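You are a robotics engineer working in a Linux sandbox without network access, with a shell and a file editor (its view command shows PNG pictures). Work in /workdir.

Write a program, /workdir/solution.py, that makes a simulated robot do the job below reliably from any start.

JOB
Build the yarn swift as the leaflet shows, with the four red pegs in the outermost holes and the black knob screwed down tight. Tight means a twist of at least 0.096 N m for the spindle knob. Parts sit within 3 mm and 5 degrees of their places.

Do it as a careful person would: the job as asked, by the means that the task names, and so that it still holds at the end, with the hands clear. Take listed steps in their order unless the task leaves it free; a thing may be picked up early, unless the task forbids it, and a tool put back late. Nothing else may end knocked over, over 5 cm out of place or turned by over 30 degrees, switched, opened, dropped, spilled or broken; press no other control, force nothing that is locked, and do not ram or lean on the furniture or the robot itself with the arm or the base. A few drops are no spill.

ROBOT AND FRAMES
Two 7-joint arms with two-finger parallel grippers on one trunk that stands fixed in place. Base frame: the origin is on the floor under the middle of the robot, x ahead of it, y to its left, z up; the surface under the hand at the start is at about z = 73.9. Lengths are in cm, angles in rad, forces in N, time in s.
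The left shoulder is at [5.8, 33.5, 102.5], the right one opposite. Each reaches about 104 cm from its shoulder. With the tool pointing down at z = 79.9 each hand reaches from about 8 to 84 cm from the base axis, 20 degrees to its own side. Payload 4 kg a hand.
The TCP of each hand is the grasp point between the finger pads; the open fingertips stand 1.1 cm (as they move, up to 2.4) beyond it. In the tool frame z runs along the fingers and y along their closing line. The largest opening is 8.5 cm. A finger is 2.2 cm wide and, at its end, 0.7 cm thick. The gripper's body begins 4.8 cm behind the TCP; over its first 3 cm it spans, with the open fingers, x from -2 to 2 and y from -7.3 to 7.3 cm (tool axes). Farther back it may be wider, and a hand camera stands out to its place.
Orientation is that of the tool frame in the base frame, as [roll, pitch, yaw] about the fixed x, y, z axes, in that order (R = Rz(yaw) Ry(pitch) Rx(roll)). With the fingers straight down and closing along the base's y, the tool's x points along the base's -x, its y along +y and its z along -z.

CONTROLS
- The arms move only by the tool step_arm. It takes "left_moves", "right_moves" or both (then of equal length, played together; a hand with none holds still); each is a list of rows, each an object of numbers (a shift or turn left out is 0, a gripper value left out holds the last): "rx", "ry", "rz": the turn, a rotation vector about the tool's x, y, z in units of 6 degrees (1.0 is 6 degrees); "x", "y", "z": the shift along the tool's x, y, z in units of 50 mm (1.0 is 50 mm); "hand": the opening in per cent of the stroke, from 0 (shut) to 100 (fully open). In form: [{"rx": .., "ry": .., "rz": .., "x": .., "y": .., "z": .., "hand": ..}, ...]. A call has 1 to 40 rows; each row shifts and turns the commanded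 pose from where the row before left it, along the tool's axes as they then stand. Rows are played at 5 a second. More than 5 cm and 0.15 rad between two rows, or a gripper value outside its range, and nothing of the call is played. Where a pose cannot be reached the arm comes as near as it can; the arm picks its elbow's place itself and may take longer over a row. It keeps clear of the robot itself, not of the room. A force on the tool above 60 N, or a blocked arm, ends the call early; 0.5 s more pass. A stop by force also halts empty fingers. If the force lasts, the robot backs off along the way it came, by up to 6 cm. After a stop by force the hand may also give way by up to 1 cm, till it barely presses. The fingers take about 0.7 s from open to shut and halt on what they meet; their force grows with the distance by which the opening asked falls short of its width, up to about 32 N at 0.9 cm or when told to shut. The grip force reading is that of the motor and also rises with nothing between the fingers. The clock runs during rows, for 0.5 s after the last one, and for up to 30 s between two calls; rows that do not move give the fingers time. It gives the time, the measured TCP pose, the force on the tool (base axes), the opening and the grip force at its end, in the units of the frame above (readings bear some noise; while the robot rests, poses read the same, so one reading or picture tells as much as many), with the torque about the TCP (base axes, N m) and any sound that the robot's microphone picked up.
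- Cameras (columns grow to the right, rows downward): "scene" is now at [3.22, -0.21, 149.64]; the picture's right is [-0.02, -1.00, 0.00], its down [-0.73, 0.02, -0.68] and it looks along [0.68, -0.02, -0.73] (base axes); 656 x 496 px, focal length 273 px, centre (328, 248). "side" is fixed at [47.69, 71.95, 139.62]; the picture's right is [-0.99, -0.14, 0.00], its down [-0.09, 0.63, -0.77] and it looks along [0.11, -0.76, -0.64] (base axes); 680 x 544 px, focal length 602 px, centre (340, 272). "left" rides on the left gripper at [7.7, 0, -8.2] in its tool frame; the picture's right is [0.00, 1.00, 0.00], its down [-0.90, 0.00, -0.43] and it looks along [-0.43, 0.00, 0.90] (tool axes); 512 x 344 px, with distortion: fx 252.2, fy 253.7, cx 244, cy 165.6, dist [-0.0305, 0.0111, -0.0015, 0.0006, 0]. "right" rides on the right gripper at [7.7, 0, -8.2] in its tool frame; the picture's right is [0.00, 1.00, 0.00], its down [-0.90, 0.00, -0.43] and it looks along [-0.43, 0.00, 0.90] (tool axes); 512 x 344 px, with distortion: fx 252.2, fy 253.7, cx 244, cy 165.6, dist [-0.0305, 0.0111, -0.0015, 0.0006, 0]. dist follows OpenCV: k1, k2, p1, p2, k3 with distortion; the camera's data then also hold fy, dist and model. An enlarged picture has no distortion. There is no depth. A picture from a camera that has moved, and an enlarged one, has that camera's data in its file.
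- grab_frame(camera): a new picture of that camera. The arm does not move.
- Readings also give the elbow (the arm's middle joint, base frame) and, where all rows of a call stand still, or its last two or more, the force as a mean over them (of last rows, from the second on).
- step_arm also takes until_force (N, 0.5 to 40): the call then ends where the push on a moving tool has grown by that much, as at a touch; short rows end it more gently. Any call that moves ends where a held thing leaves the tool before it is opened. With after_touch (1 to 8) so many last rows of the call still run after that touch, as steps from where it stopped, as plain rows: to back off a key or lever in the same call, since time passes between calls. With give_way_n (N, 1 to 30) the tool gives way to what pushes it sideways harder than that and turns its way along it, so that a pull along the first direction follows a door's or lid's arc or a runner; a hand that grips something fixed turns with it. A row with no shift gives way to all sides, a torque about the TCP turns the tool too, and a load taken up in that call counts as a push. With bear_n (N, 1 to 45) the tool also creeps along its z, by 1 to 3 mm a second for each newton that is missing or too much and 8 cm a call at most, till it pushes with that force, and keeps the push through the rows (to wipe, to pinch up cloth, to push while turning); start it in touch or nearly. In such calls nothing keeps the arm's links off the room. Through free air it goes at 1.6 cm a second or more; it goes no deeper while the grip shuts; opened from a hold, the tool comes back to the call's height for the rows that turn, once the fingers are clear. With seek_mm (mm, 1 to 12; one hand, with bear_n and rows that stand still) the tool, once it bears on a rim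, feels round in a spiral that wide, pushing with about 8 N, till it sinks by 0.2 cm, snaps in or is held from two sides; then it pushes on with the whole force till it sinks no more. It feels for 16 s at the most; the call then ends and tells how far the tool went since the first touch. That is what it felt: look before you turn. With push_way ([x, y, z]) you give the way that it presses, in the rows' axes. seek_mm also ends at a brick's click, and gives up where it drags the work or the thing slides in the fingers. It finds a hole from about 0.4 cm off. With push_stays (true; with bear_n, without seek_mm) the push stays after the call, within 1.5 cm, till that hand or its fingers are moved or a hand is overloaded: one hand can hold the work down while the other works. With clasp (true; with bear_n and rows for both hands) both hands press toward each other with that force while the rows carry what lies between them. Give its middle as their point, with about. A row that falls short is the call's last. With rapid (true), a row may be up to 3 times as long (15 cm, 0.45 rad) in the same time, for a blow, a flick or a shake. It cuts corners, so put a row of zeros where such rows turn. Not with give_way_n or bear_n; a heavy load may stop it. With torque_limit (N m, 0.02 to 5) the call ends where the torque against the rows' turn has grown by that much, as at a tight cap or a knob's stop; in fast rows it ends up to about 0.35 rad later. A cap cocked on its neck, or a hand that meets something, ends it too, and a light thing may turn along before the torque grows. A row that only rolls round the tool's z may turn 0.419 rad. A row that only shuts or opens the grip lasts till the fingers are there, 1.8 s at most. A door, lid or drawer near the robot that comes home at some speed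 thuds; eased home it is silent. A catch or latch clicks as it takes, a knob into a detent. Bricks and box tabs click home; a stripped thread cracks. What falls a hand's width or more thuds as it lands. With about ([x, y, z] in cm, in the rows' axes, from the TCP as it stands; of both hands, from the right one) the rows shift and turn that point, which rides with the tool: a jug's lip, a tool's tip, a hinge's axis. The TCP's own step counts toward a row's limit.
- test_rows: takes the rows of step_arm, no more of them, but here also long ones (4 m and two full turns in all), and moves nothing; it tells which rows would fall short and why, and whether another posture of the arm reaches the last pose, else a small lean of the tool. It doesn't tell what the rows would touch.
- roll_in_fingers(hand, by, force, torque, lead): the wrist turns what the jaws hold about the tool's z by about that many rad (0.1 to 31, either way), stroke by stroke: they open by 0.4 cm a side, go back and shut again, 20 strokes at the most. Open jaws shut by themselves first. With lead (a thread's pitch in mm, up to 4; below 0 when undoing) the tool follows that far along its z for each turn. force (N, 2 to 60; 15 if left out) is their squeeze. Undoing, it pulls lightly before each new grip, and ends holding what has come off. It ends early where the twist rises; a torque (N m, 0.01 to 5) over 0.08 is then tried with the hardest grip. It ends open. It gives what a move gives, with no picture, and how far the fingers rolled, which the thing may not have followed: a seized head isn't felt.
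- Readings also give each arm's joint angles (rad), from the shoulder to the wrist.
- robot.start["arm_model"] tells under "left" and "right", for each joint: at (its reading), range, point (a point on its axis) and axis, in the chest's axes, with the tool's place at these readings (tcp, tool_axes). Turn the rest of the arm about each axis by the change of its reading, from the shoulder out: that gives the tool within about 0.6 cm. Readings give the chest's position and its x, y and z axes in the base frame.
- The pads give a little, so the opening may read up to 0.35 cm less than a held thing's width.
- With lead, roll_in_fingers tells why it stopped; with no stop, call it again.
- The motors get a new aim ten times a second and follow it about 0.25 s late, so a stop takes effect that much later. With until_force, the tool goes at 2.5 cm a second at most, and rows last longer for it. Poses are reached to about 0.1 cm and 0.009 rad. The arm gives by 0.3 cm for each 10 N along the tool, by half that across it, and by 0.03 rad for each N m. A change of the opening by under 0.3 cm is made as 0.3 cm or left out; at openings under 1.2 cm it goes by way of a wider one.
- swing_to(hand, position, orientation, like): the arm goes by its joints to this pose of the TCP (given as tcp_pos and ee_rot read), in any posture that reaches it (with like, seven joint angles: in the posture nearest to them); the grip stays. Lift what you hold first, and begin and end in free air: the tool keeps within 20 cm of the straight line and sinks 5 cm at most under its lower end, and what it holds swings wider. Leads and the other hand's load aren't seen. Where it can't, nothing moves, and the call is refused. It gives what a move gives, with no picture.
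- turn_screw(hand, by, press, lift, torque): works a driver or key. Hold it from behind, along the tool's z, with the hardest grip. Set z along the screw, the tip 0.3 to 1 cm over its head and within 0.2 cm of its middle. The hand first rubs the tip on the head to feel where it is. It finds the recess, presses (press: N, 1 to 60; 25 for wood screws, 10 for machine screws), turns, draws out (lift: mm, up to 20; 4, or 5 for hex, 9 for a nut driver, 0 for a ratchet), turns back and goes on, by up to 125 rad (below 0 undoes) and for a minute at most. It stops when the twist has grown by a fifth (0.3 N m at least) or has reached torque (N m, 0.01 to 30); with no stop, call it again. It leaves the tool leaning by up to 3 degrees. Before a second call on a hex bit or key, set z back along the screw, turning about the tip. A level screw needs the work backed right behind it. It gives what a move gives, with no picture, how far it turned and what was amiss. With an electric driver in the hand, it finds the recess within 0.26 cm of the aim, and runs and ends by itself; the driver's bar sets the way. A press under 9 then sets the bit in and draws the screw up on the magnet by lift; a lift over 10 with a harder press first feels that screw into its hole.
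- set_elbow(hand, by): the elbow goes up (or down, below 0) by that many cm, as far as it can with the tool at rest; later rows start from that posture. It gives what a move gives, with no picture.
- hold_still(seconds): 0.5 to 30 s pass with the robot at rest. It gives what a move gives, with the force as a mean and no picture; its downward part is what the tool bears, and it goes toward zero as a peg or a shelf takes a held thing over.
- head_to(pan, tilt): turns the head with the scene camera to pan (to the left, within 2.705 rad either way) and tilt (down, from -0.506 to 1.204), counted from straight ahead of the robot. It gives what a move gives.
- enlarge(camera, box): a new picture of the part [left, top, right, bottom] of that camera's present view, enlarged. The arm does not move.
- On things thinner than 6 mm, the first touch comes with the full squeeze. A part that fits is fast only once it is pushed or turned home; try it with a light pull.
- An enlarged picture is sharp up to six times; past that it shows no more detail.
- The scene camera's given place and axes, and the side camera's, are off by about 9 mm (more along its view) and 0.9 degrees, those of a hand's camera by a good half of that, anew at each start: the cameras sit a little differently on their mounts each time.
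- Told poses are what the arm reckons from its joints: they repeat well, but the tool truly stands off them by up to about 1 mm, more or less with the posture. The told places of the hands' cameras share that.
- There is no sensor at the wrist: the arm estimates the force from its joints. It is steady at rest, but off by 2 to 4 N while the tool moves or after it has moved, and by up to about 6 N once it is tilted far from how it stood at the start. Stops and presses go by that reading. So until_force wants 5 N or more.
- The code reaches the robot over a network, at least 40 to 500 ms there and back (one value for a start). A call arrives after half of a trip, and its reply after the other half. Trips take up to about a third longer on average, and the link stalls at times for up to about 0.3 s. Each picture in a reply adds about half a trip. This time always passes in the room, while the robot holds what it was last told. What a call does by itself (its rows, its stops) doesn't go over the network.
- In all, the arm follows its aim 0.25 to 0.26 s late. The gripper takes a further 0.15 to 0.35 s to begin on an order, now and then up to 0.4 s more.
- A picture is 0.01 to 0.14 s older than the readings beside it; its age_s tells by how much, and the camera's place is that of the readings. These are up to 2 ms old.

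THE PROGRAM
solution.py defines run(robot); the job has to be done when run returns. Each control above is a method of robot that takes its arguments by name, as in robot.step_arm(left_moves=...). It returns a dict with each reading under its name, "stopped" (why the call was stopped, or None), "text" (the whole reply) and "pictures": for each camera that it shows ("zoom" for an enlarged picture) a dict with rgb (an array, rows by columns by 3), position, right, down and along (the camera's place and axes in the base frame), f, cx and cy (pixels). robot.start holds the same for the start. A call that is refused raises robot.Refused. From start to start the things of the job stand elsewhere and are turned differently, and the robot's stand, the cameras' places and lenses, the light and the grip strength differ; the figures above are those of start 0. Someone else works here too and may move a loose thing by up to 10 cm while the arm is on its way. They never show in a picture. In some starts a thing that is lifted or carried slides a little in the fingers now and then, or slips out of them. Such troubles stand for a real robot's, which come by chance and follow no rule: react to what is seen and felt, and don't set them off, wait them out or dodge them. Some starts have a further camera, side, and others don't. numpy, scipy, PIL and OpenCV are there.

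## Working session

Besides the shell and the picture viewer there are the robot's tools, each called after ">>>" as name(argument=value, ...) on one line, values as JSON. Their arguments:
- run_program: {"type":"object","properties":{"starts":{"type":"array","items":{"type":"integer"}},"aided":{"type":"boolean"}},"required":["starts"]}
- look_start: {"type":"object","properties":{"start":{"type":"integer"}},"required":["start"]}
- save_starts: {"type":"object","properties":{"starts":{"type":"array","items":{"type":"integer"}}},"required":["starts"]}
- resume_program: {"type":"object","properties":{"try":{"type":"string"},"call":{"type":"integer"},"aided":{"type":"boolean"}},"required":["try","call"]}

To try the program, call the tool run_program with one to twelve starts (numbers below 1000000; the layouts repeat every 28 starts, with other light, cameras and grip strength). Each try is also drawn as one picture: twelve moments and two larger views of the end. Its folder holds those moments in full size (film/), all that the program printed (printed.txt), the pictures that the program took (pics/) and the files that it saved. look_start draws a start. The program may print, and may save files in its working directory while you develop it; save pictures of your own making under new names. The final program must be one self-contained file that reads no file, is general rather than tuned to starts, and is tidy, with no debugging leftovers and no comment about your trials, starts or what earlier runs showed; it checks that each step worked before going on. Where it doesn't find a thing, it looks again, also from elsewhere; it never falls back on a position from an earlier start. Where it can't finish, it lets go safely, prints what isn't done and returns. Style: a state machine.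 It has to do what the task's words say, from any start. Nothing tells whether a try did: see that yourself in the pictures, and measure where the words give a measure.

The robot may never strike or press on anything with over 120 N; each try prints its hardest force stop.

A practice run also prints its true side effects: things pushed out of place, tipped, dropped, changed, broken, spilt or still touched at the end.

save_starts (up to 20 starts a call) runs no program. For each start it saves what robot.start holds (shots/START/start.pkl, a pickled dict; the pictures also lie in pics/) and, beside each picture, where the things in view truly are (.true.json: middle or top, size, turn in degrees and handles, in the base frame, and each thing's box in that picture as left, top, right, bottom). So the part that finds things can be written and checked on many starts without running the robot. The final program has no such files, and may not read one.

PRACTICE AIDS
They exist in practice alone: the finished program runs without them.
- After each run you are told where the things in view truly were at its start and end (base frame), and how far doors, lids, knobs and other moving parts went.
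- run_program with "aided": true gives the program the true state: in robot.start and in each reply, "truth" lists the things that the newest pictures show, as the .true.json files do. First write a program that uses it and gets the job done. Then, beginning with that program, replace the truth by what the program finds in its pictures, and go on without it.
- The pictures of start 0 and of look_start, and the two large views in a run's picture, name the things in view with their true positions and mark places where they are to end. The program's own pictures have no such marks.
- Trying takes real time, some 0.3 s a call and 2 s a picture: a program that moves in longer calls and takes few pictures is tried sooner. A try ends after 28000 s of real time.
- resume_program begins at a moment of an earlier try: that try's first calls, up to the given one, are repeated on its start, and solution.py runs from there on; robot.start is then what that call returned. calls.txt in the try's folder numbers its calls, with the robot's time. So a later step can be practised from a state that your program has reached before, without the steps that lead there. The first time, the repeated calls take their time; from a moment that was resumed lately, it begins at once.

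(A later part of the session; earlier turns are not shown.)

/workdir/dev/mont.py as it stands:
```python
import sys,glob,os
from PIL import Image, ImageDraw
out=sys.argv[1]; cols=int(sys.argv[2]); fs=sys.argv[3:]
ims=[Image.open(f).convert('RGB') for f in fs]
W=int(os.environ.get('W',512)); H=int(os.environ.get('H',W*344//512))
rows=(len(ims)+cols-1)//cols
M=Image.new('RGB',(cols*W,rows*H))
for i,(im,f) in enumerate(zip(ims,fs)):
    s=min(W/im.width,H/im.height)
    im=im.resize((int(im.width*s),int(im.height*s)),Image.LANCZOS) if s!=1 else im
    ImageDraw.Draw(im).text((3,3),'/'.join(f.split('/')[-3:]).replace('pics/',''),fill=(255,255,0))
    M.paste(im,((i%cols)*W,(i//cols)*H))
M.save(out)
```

>>> run_program(starts=[264,265,266,267,20,21,22,23,24,25,26,27])

```text
start 264: the program ran to its end; ended at 1282 s after 849 calls; force stops 0; side effects: none; picture: runs/047_start264/film.png
truly, at the start (base frame, cm): swift foot middle [76.6, 15.4, 78.6], turned -82.0 degrees; bearing collar middle [76.8, -16.6, 75.9], turned -14.0 degrees; pale swift arm middle [56.1, 31.3, 76.0], turned -82.0 degrees; dark swift arm middle [67.5, -4.9, 76.0], turned -82.0 degrees; red swift peg middle [69.4, 49.2, 79.6], turned -82.0 degrees; red swift peg middle [75.1, 50.1, 79.6], turned -82.0 degrees; red swift peg middle [70.3, 43.5, 79.6], turned -82.0 degrees; red swift peg middle [76.0, 44.4, 79.6], turned -82.0 degrees; spindle knob middle [73.2, -10.5, 76.5], turned 112.0 degrees
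truly, at the end (base frame, cm): swift foot middle [68.1, 24.7, 78.6], turned -97.0 degrees; bearing collar middle [68.1, 24.7, 78.2], turned 29.0 degrees; pale swift arm middle [68.2, 24.8, 79.8], turned -59.0 degrees; dark swift arm middle [68.2, 24.8, 79.8], turned 32.0 degrees; red swift peg middle [84.5, 34.9, 83.7], turned -82.0 degrees; red swift peg middle [78.1, 8.4, 83.7], turned -82.0 degrees; red swift peg middle [51.9, 14.7, 83.7], turned -82.0 degrees; red swift peg middle [58.2, 41.2, 83.7], turned -81.0 degrees; spindle knob middle [68.1, 24.7, 82.3], turned 14.0 degrees
fetch: the collar is not in the hand
The yarn swift is built.

start 265: the program ran to its end; ended at 1018 s after 870 calls; force stops 0; side effects: none; picture: runs/047_start265/film.png
truly, at the start (base frame, cm): swift foot middle [74.9, 20.9, 78.0], turned -78.0 degrees; bearing collar middle [77.1, -10.5, 75.1], turned 98.0 degrees; pale swift arm middle [53.0, 36.0, 75.2], turned -78.0 degrees; dark swift arm middle [67.0, -0.5, 75.2], turned -78.0 degrees; red swift peg middle [65.6, 55.4, 79.0], turned -78.0 degrees; red swift peg middle [71.4, 56.6, 79.0], turned -78.0 degrees; red swift peg middle [66.8, 49.6, 79.0], turned -78.0 degrees; red swift peg middle [72.6, 50.8, 79.0], turned -78.0 degrees; spindle knob middle [81.8, -5.4, 75.8], turned -54.0 degrees; green project tray middle [69.1, 19.7, 74.8], turned -78.0 degrees
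truly, at the end (base frame, cm): swift foot middle [65.6, 31.3, 78.0], turned -78.0 degrees; bearing collar middle [65.6, 31.4, 77.5], turned 100.0 degrees; pale swift arm middle [65.6, 31.4, 79.2], turned -45.0 degrees; dark swift arm middle [65.6, 31.4, 79.2], turned 45.0 degrees; red swift peg middle [79.6, 45.4, 83.2], turned -79.0 degrees; red swift peg middle [79.5, 17.3, 83.3], turned -78.0 degrees; red swift peg middle [51.7, 17.4, 83.2], turned -88.0 degrees; red swift peg middle [51.7, 45.5, 83.3], turned -78.0 degrees; spindle knob middle [65.6, 31.3, 81.7], turned -36.0 degrees
The yarn swift is built.

start 266: the program ran to its end; ended at 983 s after 804 calls; force stops 0; side effects: none; picture: runs/047_start266/film.png
truly, at the start (base frame, cm): swift foot middle [64.4, 6.3, 78.4], turned -87.0 degrees; bearing collar middle [65.2, -16.9, 75.7], turned 122.0 degrees; pale swift arm middle [45.4, 24.0, 75.8], turned -87.0 degrees; dark swift arm middle [53.5, -13.1, 75.8], turned -87.0 degrees; red swift peg middle [60.3, 40.7, 79.4], turned -87.0 degrees; red swift peg middle [66.1, 41.1, 79.4], turned -87.0 degrees; red swift peg middle [60.6, 35.0, 79.4], turned -87.0 degrees; red swift peg middle [66.4, 35.3, 79.4], turned -87.0 degrees; spindle knob middle [68.9, -27.8, 76.3], turned 14.0 degrees; green project tray middle [58.4, 6.0, 75.3], turned -87.0 degrees
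truly, at the end (base frame, cm): swift foot middle [64.4, 6.2, 78.4], turned -96.0 degrees; bearing collar middle [64.3, 6.2, 78.0], turned 126.0 degrees; pale swift arm middle [64.4, 6.3, 79.6], turned -58.0 degrees; dark swift arm middle [64.4, 6.3, 79.6], turned -148.0 degrees; red swift peg middle [48.2, -4.0, 83.5], turned -147.0 degrees; red swift peg middle [74.6, -10.0, 83.6], turned -87.0 degrees; red swift peg middle [80.6, 16.5, 83.5], turned -98.0 degrees; red swift peg middle [54.1, 22.6, 83.5], turned -87.0 degrees; spindle knob middle [64.4, 6.2, 82.1], turned 52.0 degrees
The yarn swift is built.

start 267: the program ran to its end; ended at 892 s after 776 calls; force stops 0; side effects: none; picture: runs/047_start267/film.png
truly, at the start (base frame, cm): swift foot middle [70.6, 18.6, 78.0], turned -77.0 degrees; bearing collar middle [80.9, -9.3, 75.3], turned -178.0 degrees; pale swift arm middle [49.1, 32.7, 75.4], turned -77.0 degrees; dark swift arm middle [63.1, -2.1, 75.4], turned -77.0 degrees; red swift peg middle [60.9, 51.4, 79.0], turned -77.0 degrees; red swift peg middle [66.5, 52.7, 79.0], turned -77.0 degrees; red swift peg middle [62.2, 45.8, 79.0], turned -77.0 degrees; red swift peg middle [67.7, 47.1, 79.0], turned -77.0 degrees; spindle knob middle [72.5, -17.4, 76.0], turned 130.0 degrees; green project tray middle [64.7, 17.2, 75.0], turned -77.0 degrees
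truly, at the end (base frame, cm): swift foot middle [70.7, 18.6, 78.0], turned -84.0 degrees; bearing collar middle [70.6, 18.6, 77.6], turned -124.0 degrees; pale swift arm middle [70.6, 18.7, 79.2], turned -39.0 degrees; dark swift arm middle [70.7, 18.7, 79.1], turned 51.0 degrees; red swift peg middle [82.6, 33.5, 83.0], turned -78.0 degrees; red swift peg middle [85.4, 6.7, 83.1], turned -78.0 degrees; red swift peg middle [58.8, 3.9, 83.0], turned -128.0 degrees; red swift peg middle [55.9, 30.7, 83.1], turned -78.0 degrees; spindle knob middle [70.7, 18.6, 81.6], turned -17.0 degrees
The yarn swift is built.

start 20: the program ran to its end; ended at 999 s after 855 calls; force stops 0; side effects: none; picture: runs/047_start20/film.png
truly, at the start (base frame, cm): swift foot middle [72.8, 17.4, 77.6], turned -83.0 degrees; bearing collar middle [58.8, -11.7, 74.8], turned -66.0 degrees; pale swift arm middle [52.1, 34.2, 74.9], turned -83.0 degrees; dark swift arm middle [63.2, -3.4, 74.9], turned -83.0 degrees; red swift peg middle [66.3, 52.5, 78.6], turned -83.0 degrees; red swift peg middle [72.2, 53.3, 78.6], turned -83.0 degrees; red swift peg middle [67.0, 46.6, 78.6], turned -83.0 degrees; red swift peg middle [72.9, 47.4, 78.6], turned -83.0 degrees; spindle knob middle [81.8, -20.6, 75.5], turned -113.0 degrees; green project tray middle [66.9, 16.6, 74.4], turned -83.0 degrees
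truly, at the end (base frame, cm): swift foot middle [64.3, 28.6, 77.6], turned -88.0 degrees; bearing collar middle [64.3, 28.6, 77.1], turned -71.0 degrees; pale swift arm middle [64.3, 28.5, 78.8], turned -54.0 degrees; dark swift arm middle [64.3, 28.5, 78.8], turned 36.0 degrees; red swift peg middle [48.2, 16.8, 82.9], turned -93.0 degrees; red swift peg middle [52.6, 44.6, 82.9], turned -80.0 degrees; red swift peg middle [80.3, 40.1, 82.9], turned -82.0 degrees; red swift peg middle [75.9, 12.4, 82.9], turned -142.0 degrees; spindle knob middle [64.3, 28.6, 81.4], turned -115.0 degrees
The yarn swift is built.

start 21: the program ran to its end; ended at 1542 s after 1216 calls; force stops 0; side effects: none; picture: runs/047_start21/film.png
truly, at the start (base frame, cm): swift foot middle [72.7, 7.3, 77.3], turned -77.0 degrees; bearing collar middle [76.5, -28.1, 74.5], turned 129.0 degrees; pale swift arm middle [50.7, 21.6, 74.6], turned -77.0 degrees; dark swift arm middle [65.4, -14.0, 74.6], turned -77.0 degrees; red swift peg middle [62.6, 41.0, 78.3], turned -77.0 degrees; red swift peg middle [68.3, 42.3, 78.3], turned -77.0 degrees; red swift peg middle [63.9, 35.3, 78.3], turned -77.0 degrees; red swift peg middle [69.6, 36.6, 78.3], turned -77.0 degrees; spindle knob middle [73.2, -20.1, 75.2], turned 111.0 degrees; green project tray middle [66.9, 5.9, 74.2], turned -77.0 degrees
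truly, at the end (base frame, cm): swift foot middle [63.1, 17.3, 77.3], turned -88.0 degrees; bearing collar middle [63.1, 17.2, 76.9], turned 178.0 degrees; pale swift arm middle [63.1, 17.3, 78.5], turned -59.0 degrees; dark swift arm middle [63.0, 17.4, 78.5], turned -149.0 degrees; red swift peg middle [79.8, 27.3, 82.5], turned -78.0 degrees; red swift peg middle [36.6, 66.0, 0.1], turned -109.0 degrees; red swift peg middle [46.3, 7.5, 82.5], turned -128.0 degrees; red swift peg middle [69.6, 36.6, 78.3], turned -77.0 degrees; spindle knob middle [63.1, 17.3, 81.0], turned -176.0 degrees
line_up: the peg is not in the hand
survey: not found: peg 3
survey: not found: peg 3
survey: not found: peg 3
survey: not found: peg 3
survey: not found: peg 3
survey: not found: peg 3
survey: not found: peg 3
survey: not found: peg 3
survey: not found: peg 3
survey: not found: peg 3
survey: not found: peg 3
survey: not found: peg 3
survey: not found: peg 3
survey: not found: peg 3
survey: not found: peg 3
survey: not found: peg 3
survey: not found: peg 3
survey: not found: peg 3
survey: not found: peg 3
survey: not found: peg 3
survey: not found: peg 3
survey: not found: peg 3
survey: not found: peg 3
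survey: not found: peg 3
survey: not found: peg 3
Not done: seating the peg 3, seating the peg 4

start 22: the program ran to its end; ended at 1366 s after 794 calls; force stops 0; side effects: none; picture: runs/047_start22/film.png
truly, at the start (base frame, cm): swift foot middle [61.7, -5.4, 77.5], turned -97.0 degrees; bearing collar middle [60.4, -34.5, 74.7], turned 164.0 degrees; pale swift arm middle [46.0, 15.7, 74.8], turned -97.0 degrees; dark swift arm middle [47.3, -22.7, 74.8], turned -97.0 degrees; red swift peg middle [64.0, 29.7, 78.5], turned -97.0 degrees; red swift peg middle [69.8, 28.9, 78.5], turned -97.0 degrees; red swift peg middle [63.3, 23.9, 78.5], turned -97.0 degrees; red swift peg middle [69.1, 23.1, 78.5], turned -97.0 degrees; spindle knob middle [53.0, -27.0, 75.4], turned 24.0 degrees; green project tray middle [55.7, -4.7, 74.4], turned -97.0 degrees
truly, at the end (base frame, cm): swift foot middle [61.4, -5.5, 77.5], turned -106.0 degrees; bearing collar middle [61.4, -5.6, 77.1], turned 160.0 degrees; pale swift arm middle [61.4, -5.5, 78.7], turned -60.0 degrees; dark swift arm middle [61.4, -5.6, 78.7], turned 30.0 degrees; red swift peg middle [78.3, 4.1, 82.7], turned -102.0 degrees; red swift peg middle [51.8, 11.4, 82.7], turned -98.0 degrees; red swift peg middle [44.4, -15.2, 82.7], turned -167.0 degrees; red swift peg middle [71.1, -22.5, 82.7], turned -97.0 degrees; spindle knob middle [61.4, -5.5, 81.2], turned -73.0 degrees
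line_up: the pale is not in the hand
The yarn swift is built.

start 23: the program ran to its end; ended at 1225 s after 813 calls; force stops 0; side effects: none; picture: runs/047_start23/film.png
truly, at the start (base frame, cm): swift foot middle [71.5, -13.0, 78.2], turned -101.0 degrees; bearing collar middle [68.8, -46.2, 75.5], turned 92.0 degrees; pale swift arm middle [55.2, 3.0, 75.6], turned -100.0 degrees; dark swift arm middle [56.2, -28.9, 75.6], turned -101.0 degrees; red swift peg middle [76.0, 21.0, 79.2], turned -101.0 degrees; red swift peg middle [81.6, 19.9, 79.2], turned -101.0 degrees; red swift peg middle [74.9, 15.4, 79.2], turned -101.0 degrees; red swift peg middle [80.5, 14.3, 79.2], turned -101.0 degrees; spindle knob middle [60.7, -43.9, 76.2], turned -115.0 degrees; green project tray middle [65.6, -11.8, 75.2], turned -101.0 degrees
truly, at the end (base frame, cm): swift foot middle [66.4, 5.4, 78.2], turned -121.0 degrees; bearing collar middle [66.4, 5.3, 77.8], turned 116.0 degrees; pale swift arm middle [66.4, 5.4, 79.4], turned -104.0 degrees; dark swift arm middle [66.3, 5.4, 79.4], turned 165.0 degrees; red swift peg middle [71.1, 23.8, 83.3], turned -102.0 degrees; red swift peg middle [84.7, 0.5, 83.3], turned -101.0 degrees; red swift peg middle [61.7, -13.0, 83.3], turned -158.0 degrees; red swift peg middle [47.9, 10.1, 83.3], turned -101.0 degrees; spindle knob middle [66.4, 5.4, 81.8], turned -147.0 degrees
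The yarn swift is built.

start 24: the program ran to its end; ended at 1164 s after 818 calls; force stops 0; side effects: none; picture: runs/047_start24/film.png
truly, at the start (base frame, cm): swift foot middle [62.8, 1.9, 78.5], turned -79.0 degrees; bearing collar middle [67.3, -19.7, 75.7], turned 52.0 degrees; pale swift arm middle [41.5, 16.9, 75.8], turned -79.0 degrees; dark swift arm middle [54.6, -18.8, 75.8], turned -79.0 degrees; red swift peg middle [54.1, 35.5, 79.5], turned -79.0 degrees; red swift peg middle [59.8, 36.6, 79.5], turned -79.0 degrees; red swift peg middle [55.2, 29.8, 79.5], turned -79.0 degrees; red swift peg middle [60.9, 30.9, 79.5], turned -79.0 degrees; spindle knob middle [69.6, -36.6, 76.4], turned 74.0 degrees; green project tray middle [56.9, 0.7, 75.4], turned -79.0 degrees
truly, at the end (base frame, cm): swift foot middle [62.7, 1.9, 78.5], turned -85.0 degrees; bearing collar middle [62.7, 2.0, 78.0], turned 58.0 degrees; pale swift arm middle [62.7, 2.0, 79.7], turned -50.0 degrees; dark swift arm middle [62.7, 2.0, 79.6], turned 40.0 degrees; red swift peg middle [77.4, 14.4, 83.6], turned -79.0 degrees; red swift peg middle [75.2, -12.7, 83.6], turned -80.0 degrees; red swift peg middle [48.0, -10.5, 83.6], turned -149.0 degrees; red swift peg middle [50.3, 16.7, 83.6], turned -79.0 degrees; spindle knob middle [62.7, 1.9, 82.1], turned -105.0 degrees
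The yarn swift is built.

start 25: the program ran to its end; ended at 1026 s after 886 calls; force stops 0; side effects: none; picture: runs/047_start25/film.png
truly, at the start (base frame, cm): swift foot middle [66.6, 16.3, 77.8], turned -77.0 degrees; bearing collar middle [69.9, -20.8, 75.0], turned -8.0 degrees; pale swift arm middle [44.5, 30.6, 75.1], turned -77.0 degrees; dark swift arm middle [59.3, -5.0, 75.1], turned -77.0 degrees; red swift peg middle [56.4, 50.0, 78.8], turned -77.0 degrees; red swift peg middle [62.1, 51.3, 78.8], turned -77.0 degrees; red swift peg middle [57.8, 44.3, 78.8], turned -77.0 degrees; red swift peg middle [63.5, 45.6, 78.8], turned -77.0 degrees; spindle knob middle [80.2, -26.1, 75.1], turned -21.0 degrees; green project tray middle [60.8, 14.9, 74.7], turned -77.0 degrees
truly, at the end (base frame, cm): swift foot middle [66.5, 16.3, 77.8], turned -79.0 degrees; bearing collar middle [66.5, 16.3, 77.4], turned 49.0 degrees; pale swift arm middle [66.5, 16.3, 79.0], turned -41.0 degrees; dark swift arm middle [66.6, 16.3, 79.0], turned 49.0 degrees; red swift peg middle [79.5, 30.9, 83.0], turned -77.0 degrees; red swift peg middle [81.2, 3.3, 83.0], turned -78.0 degrees; red swift peg middle [53.7, 1.7, 83.0], turned -127.0 degrees; red swift peg middle [51.9, 29.2, 83.0], turned -77.0 degrees; spindle knob middle [66.5, 16.3, 81.5], turned -66.0 degrees
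The yarn swift is built.

start 26: the program ran to its end; ended at 1040 s after 791 calls; force stops 0; side effects: none; picture: runs/047_start26/film.png
truly, at the start (base frame, cm): swift foot middle [68.1, 5.9, 77.6], turned -81.0 degrees; bearing collar middle [76.7, -26.5, 74.8], turned 129.0 degrees; pale swift arm middle [47.6, 21.3, 74.9], turned -81.0 degrees; dark swift arm middle [59.2, -14.2, 74.9], turned -81.0 degrees; red swift peg middle [60.6, 39.2, 78.5], turned -81.0 degrees; red swift peg middle [66.2, 40.1, 78.5], turned -81.0 degrees; red swift peg middle [61.5, 33.6, 78.5], turned -81.0 degrees; red swift peg middle [67.1, 34.4, 78.5], turned -81.0 degrees; spindle knob middle [69.6, -26.6, 75.5], turned -175.0 degrees; green project tray middle [62.1, 4.9, 74.5], turned -81.0 degrees
truly, at the end (base frame, cm): swift foot middle [59.1, 15.2, 77.6], turned -90.0 degrees; bearing collar middle [59.1, 15.1, 77.1], turned 178.0 degrees; pale swift arm middle [59.1, 15.2, 78.7], turned -58.0 degrees; dark swift arm middle [59.0, 15.2, 78.7], turned 32.0 degrees; red swift peg middle [75.0, 25.3, 82.6], turned -81.0 degrees; red swift peg middle [69.2, -0.9, 82.6], turned -80.0 degrees; red swift peg middle [43.1, 5.1, 82.6], turned -141.0 degrees; red swift peg middle [49.0, 31.2, 82.6], turned -81.0 degrees; spindle knob middle [59.1, 15.2, 81.1], turned -34.0 degrees
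The yarn swift is built.

start 27: the program ran to its end; ended at 1059 s after 783 calls; force stops 0; side effects: none; picture: runs/047_start27/film.png
truly, at the start (base frame, cm): swift foot middle [70.1, 13.3, 79.0], turned -80.0 degrees; bearing collar middle [69.4, -18.0, 76.2], turned 154.0 degrees; pale swift arm middle [48.9, 28.9, 76.3], turned -80.0 degrees; dark swift arm middle [61.6, -7.5, 76.3], turned -80.0 degrees; red swift peg middle [62.0, 47.5, 80.0], turned -80.0 degrees; red swift peg middle [67.7, 48.5, 80.0], turned -80.0 degrees; red swift peg middle [63.0, 41.7, 80.0], turned -80.0 degrees; red swift peg middle [68.7, 42.8, 80.0], turned -80.0 degrees; spindle knob middle [73.5, -10.2, 76.9], turned 74.0 degrees
truly, at the end (base frame, cm): swift foot middle [63.0, 22.7, 79.0], turned -89.0 degrees; bearing collar middle [62.9, 22.7, 78.5], turned -149.0 degrees; pale swift arm middle [62.9, 22.7, 80.2], turned -58.0 degrees; dark swift arm middle [62.9, 22.8, 80.1], turned 32.0 degrees; red swift peg middle [46.5, 12.3, 84.1], turned -130.0 degrees; red swift peg middle [73.2, 6.2, 84.2], turned -81.0 degrees; red swift peg middle [79.4, 33.3, 84.1], turned -90.0 degrees; red swift peg middle [52.7, 39.4, 84.2], turned -80.0 degrees; spindle knob middle [63.0, 22.7, 82.7], turned -96.0 degrees
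The yarn swift is built.
```

View /workdir/runs/047_start21/film.png

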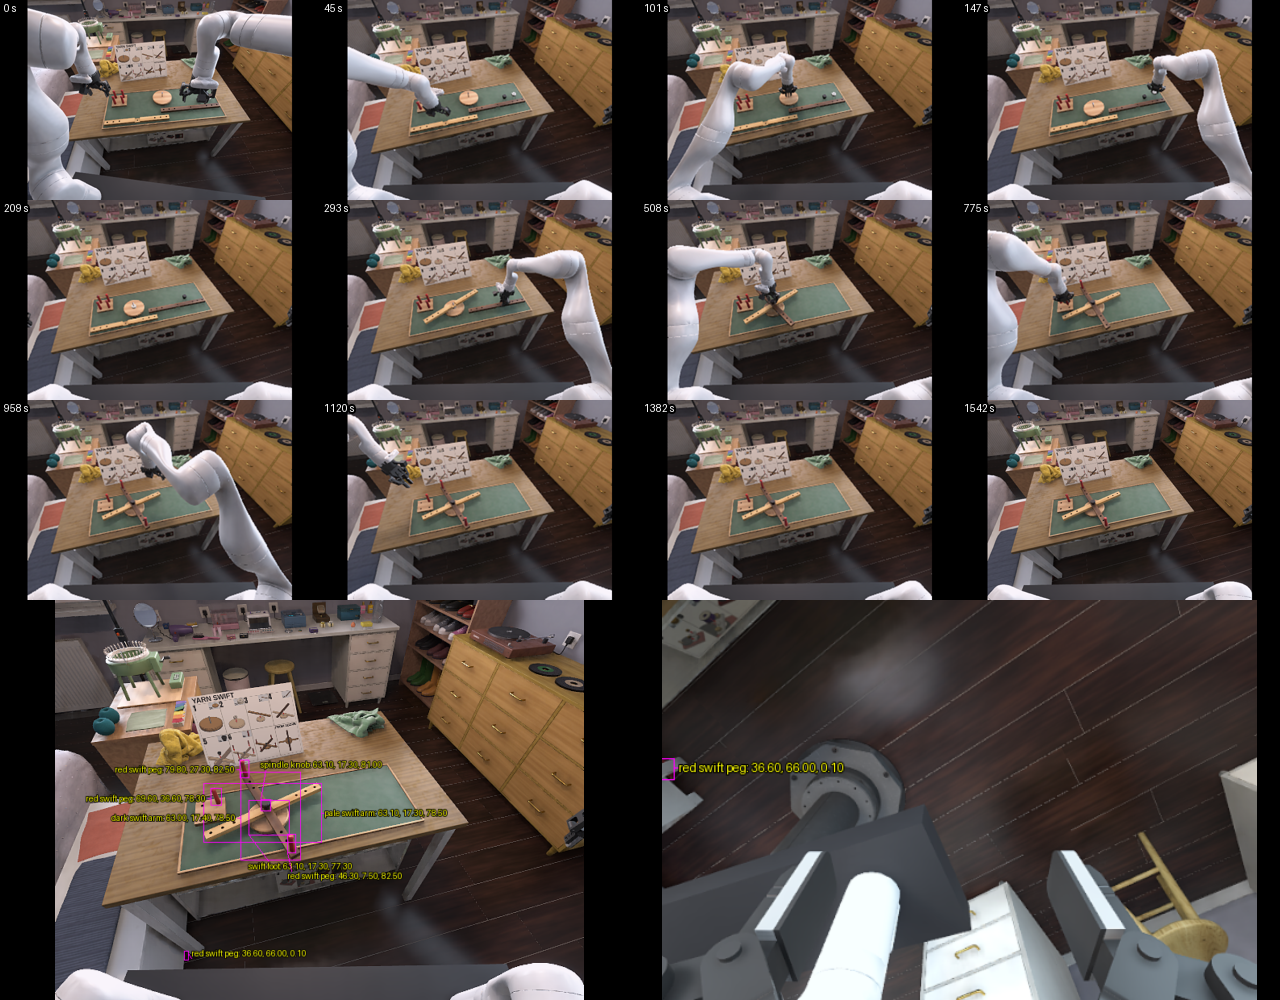

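```bash
cd /workdir; grep -n "hold_still\|roll_in" runs/047_start21/calls.txt | head -8; cat dev/cp.py; ls runs/047_start21/pics | sed -n 1,5p; ls runs/047_start21/pics | wc -l
```

```text
387:387 507.9 s roll_in_fingers
388:388 571.1 s roll_in_fingers
389:389 627.3 s roll_in_fingers
666:666 894.9 s hold_still
697:697 935.9 s hold_still
725:725 968.8 s hold_still
739:739 983.6 s hold_still
753:753 1000.1 s hold_still
"""cp.py RUN calls...: montage of a clean run's pictures by call number"""
import sys,glob,os,re,subprocess
d='/workdir/runs/'+sys.argv[1]
calls=[int(l.split()[0]) for l in open(d+'/calls.txt') if 'enlarge' in l]
pics=sorted(glob.glob(d+'/pics/*_zoom.png'),key=lambda f:int(os.path.basename(f).split('_')[0]))
print(len(calls),len(pics))
m=dict(zip(calls,pics))
subprocess.run(['python3','/workdir/dev/mont.py','/workdir/dev/m.png',os.environ.get('C','4')]+[m[int(a)] for a in sys.argv[2:]])
000_left.json
000_left.png
000_right.json
000_right.png
000_scene.json
1202
```

```bash
cd /workdir && sed -n 640,680p runs/047_start21/calls.txt; cat src/f_arm.py
```

```text
640 865.1 s step_arm
641 865.3 s enlarge
642 866.0 s enlarge
643 866.3 s enlarge
644 866.7 s enlarge
645 867.0 s enlarge
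646 867.3 s enlarge
647 867.8 s test_rows
648 868.0 s test_rows
649 869.3 s step_arm
650 872.9 s step_arm
651 874.3 s step_arm
652 874.5 s enlarge
653 874.7 s enlarge
654 875.1 s test_rows
655 876.5 s step_arm
656 876.6 s enlarge
657 876.8 s enlarge
658 882.1 s step_arm
659 883.5 s step_arm
660 886.9 s step_arm
661 887.0 s enlarge
662 887.2 s enlarge
663 887.5 s test_rows
664 891.5 s step_arm
665 892.8 s step_arm
666 894.9 s hold_still
667 898.1 s step_arm
668 900.0 s step_arm
669 901.4 s step_arm
670 901.6 s test_rows
671 905.0 s step_arm
672 905.1 s enlarge
673 905.9 s enlarge
674 906.2 s enlarge
675 906.6 s enlarge
676 906.9 s enlarge
677 907.2 s enlarge
678 907.6 s enlarge
679 908.1 s test_rows
680 912.1 s step_arm


# ---------------------------------------------------------------- the arms

class Stance(NamedTuple):
    """A pose of the tool; unless it is banked, its fingers close along a level line."""
    place: np.ndarray
    heading: float
    lean: float
    bank: float = 0.0

    @classmethod
    def of(cls, tool, near_heading):
        return cls(tool[:3, 3], nearest(bearing(-tool[:3, 0]), near_heading), -np.arcsin(tool[2, 0]),
                   np.arctan2(-tool[2, 1], -tool[2, 2]))

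    @property
    def tool(self):
        return pose(self.place, tool_axes(self.heading, self.lean) @ turn(AHEAD * self.bank))

    def shifted(self, by):
        return self._replace(place=self.place + by)

    def advanced(self, by):
        return self.shifted(self.tool[:3, 2] * by)

    def at_least(self, height):
        return self.shifted(UP * max(0, height - self.place[2]))

    def way_to(self, goal, step, swing):
        turned = length(np.subtract(goal[1:], self[1:]))
        count = int(max(length(goal.place - self.place) / step, turned / swing)) + 1
        return [Stance(*(a + (b - a) * k / count for a, b in zip(self, goal))) for k in range(1, count + 1)]


def row(shift=np.zeros(3), spin=np.zeros(3)):
    return dict(zip(("x", "y", "z", "rx", "ry", "rz"), np.r_[shift / 5, spin / (6 * DEG)].tolist()))


class Arm:
    """One arm with its camera; `load` is the part that it holds, posed in the tool's frame."""
    UPPER_ARM, FOREARM, HAND = 42.1, 31.45, 31.0
    REACH, ROLL, LEAST_BEND, MOST_BEND = 71.0, 130 * DEG, 15 * DEG, 110 * DEG
    FINEST_SHIFT, FINEST_TILT = 0.075, 0.4 * DEG  # poses are reached only to about a millimetre and half a degree

    def __init__(self, robot, side):
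        self.robot, self.side, self.sign = robot, side, 1 if side == "left" else -1
        self.shoulder = np.array([6.0, 33.3 * self.sign, 102.5])
        self.rest = Stance(np.array([30.0, 55.0 * self.sign, 105.0]), np.pi + self.sign * 20 * DEG, 0.0)
        self.camera, self.mount, self.load = Camera(robot, side), None, None
        self.tilt_error = None  # the turn by which the camera misjudges the held peg, if that is known
        self.read(robot.start)

    def read(self, reply):
        place, angles, self.opening, joints = (np.array(reply[f"{self.side}_{name}"], float)
                                               for name in ("tcp_pos", "ee_rot", "width", "joint angles"))
        tool = pose(place, Rotation.from_euler("xyz", angles).as_matrix())
        flipped = abs(joints[4]) > np.pi / 2
        self.twisted = flipped or abs(joints[2]) > 2
        self.stance = Stance.of(tool, self.inward(place) - self.sign * joints[6] * (not flipped))
        self.mount = seen_from(tool, self.camera.told) if self.mount is None else self.mount
        self.camera.told = tool @ self.mount
        self.camera.hidden_by = [Fingers(tool, self.opening)]
        return reply

    @property
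    def tool(self):
        """The tool's pose by the last reading or, more finely, by the last picture of the hand's camera."""
        return self.camera.told @ np.linalg.inv(self.mount)

    @property
    def held(self):
        return self.load.at(self.tool @ self.load.pose)

    @held.setter
    def held(self, part):
        self.load = part.at(seen_from(self.tool, part.pose))

    def span(self, point):
        return length((point - self.shoulder)[..., :2])

    def inward(self, point):
        """The heading at which the wrist's roll is in the middle of its range."""
        return bearing(point - self.shoulder) + np.pi

    def standing(self, place, heading, lean):
        return Stance(place, nearest(heading, self.inward(place)), lean)

    def wrist(self, stance):
        """The wrist's place, from the shoulder."""
        return stance.place - self.HAND * stance.tool[:3, 2] - self.shoulder

    def stretch(self, stance):
        return length(self.wrist(stance))

    def bend(self, stance):
        """By how much the hand points lower than the forearm, with the elbow up."""
        wrist, stretch, fingers = self.wrist(stance), self.stretch(stance), stance.tool[:3, 2]
        cosine = (stretch ** 2 + self.FOREARM ** 2 - self.UPPER_ARM ** 2) / (2 * stretch * self.FOREARM)
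        return np.arcsin(wrist[2] / stretch) + np.arcsin(np.clip(cosine, -1, 1)) + tipping(-fingers, bearing(wrist))

    def raised(self, stance, height):
        """The stance at this height at least, leaning back on the way up as far as the arm needs."""
        high = stance.at_least(height)
        leans = np.linspace(stance.lean, stance.lean - 2 * DEG * (high.place[2] - stance.place[2]), 8)
        return next((option for option in (high._replace(lean=lean) for lean in leans)
                     if self.bend(option) < self.MOST_BEND and self.stretch(option) < self.REACH), high)

    def reaches(self, stance, rise=8.0):
        """Whether a stance is in easy reach; the limits are wider for a load, which never sits quite as planned."""
        slack = 1.02 if self.load else 1
        return (abs(stance.heading - self.inward(stance.place)) < self.ROLL * slack
                and self.stretch(stance) > 28 / slack and self.stretch(stance.shifted(UP * rise)) < self.REACH * slack)

    def rows(self, stances, step, swing):
        rows, tool = [], self.tool
        for start, end in zip((self.stance, *stances), stances):
            for stance in start.way_to(end, step, swing):
                change, tool = seen_from(tool, stance.tool), stance.tool
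                rows.append(row(change[:3, 3], turn_vector(change[:3, :3])))
        return rows

    def can_pass(self, *stances):
        reply = self.robot.test_rows(**{f"{self.side}_moves": self.rows(stances, 12, 0.5)[:40]})
        return "every row is in reach" in reply["text"]

    def step(self, rows, **options):
        return self.read(self.robot.step_arm(**{f"{self.side}_moves": rows}, **options))["stopped"]

    def play(self, rows, touch=None):
        """Plays the rows and comes to rest; with `touch` (N), returns True where it stopped at a contact."""
        rows = rows + [row()] * 3
        for first in range(0, len(rows), 40):
            stopped = self.step(rows[first:first + 40], **({"until_force": touch} if touch else {}))
            self.check_load()
            if stopped and touch:
                return True
            if stopped:
                raise Setback(f"the {self.side} arm was stopped: {stopped}")
        return False

    def move(self, *stances, step=3.0, touch=None):
        touched = self.play(self.rows(stances, step, 0.13), touch)
        if not touched and length(self.stance.place - stances[-1].place) > 1.2:
            raise Setback(f"the {self.side} arm fell short")
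        return touched

    def retire(self, height):
        """Goes up and to rest, with its joints in their usual posture."""
        self.play(self.rows([self.raised(self.stance, height)], 3.0, 0.13))
        direct = self.can_pass(self.rest)
        if direct:
            self.move(self.rest, step=4.0)
        if self.twisted or not direct:
            self.untwist()
            self.move(self.rest, step=4.0)

    def untwist(self):
        """Straightens the wrist, so that the joints can swing back while the hand hardly moves."""
        straight = Stance(self.shoulder + (45, 0, 14), np.pi, -65 * DEG)
        self.play(self.rows([self.stance._replace(place=straight.place), straight], 4.0, 0.13))
        self.read(self.robot.swing_to(hand=self.side, position=straight.place.tolist(), like=[0, 0, 0, 2, 0, 0, 0],
                                      orientation=Rotation.from_matrix(straight.tool[:3, :3]).as_euler("xyz").tolist()))

    def nudge(self, shift=np.zeros(3), spin=np.zeros(3)):
        """A small step that leaves the rest of the commanded pose just as it is."""
        self.play([row(shift @ self.tool[:3, :3], spin @ self.tool[:3, :3])])

    def align(self, axis, shift=np.zeros(3)):
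        """A small step that also tilts the load about its lower end, if it is out of line with the axis."""
        spin = np.cross(self.held.axis, axis)
        spin *= length(spin) > self.FINEST_TILT
        self.nudge(shift + np.cross(spin, self.tool[:3, 3] - self.held.place), spin)

    def trim(self, aside):
        """Moves the load's lower end sideways, a peg's the last bit by a slight tilt; False if it is there."""
        if length(aside) > self.FINEST_SHIFT:
            self.nudge(aside)
        elif length(aside) > 0.03 and self.load.kind == "peg":
            self.nudge(spin=np.cross(aside, UP) / (self.tool[2, 3] - self.held.place[2]))
        else:
            return False
        return True

    def grip(self, *openings):
        if abs(self.opening - openings[-1]) > 0.3:
            self.step([{"hand": 100 * opening / WIDE_OPEN} for opening in openings])

    def take(self, part):
        self.grip(0)
        self.held, self.tilt_error = part.gripped(self.tool), None

    def release(self):
        """Opens the fingers a little, so that the load settles between them, and then as far as it needs."""
        wide, self.load = opening_for(self.load) - 0.4, None
        self.grip(*[min(self.opening + 0.2, wide)] * 6, wide)

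    def note_load(self, seen, least_tilt):
        """Takes the load to sit as it was seen, but keeps a peg's tilt unless that seems to differ by this much."""
        spin = np.cross(seen.axis, self.held.axis)
        slight = seen.kind == "peg" and length(spin) < least_tilt
        self.held = seen.moved(spin=turn(spin * slight), about=seen.world(UP * TENON))

    def holds(self):
        width = BAR_HEIGHT if abs(self.load.axis[1]) > 0.7 else GRIPS[self.load.kind][1]
        return abs(self.opening - width * self.load.scale) < 0.5

    def check_load(self):
        if self.load and not self.holds():
            raise Setback(f"the {self.load.kind} is not in the hand")

    def wait(self, seconds):
        self.read(self.robot.hold_still(seconds=seconds))
```

```bash
cd /workdir && C=3 W=520 H=380 python3 dev/cp.py 047_start21 652 656 661 662 672 673; cat dev/x_stop.py
```

```text
597 597

# ---- DEV: stop once a given part is seated
_choose = Builder.choose
def _choose2(self):
    return State.END if STOP_AT in self.scene.seated else _choose(self)
Builder.choose = _choose2
MOST_SETBACKS = 5
```

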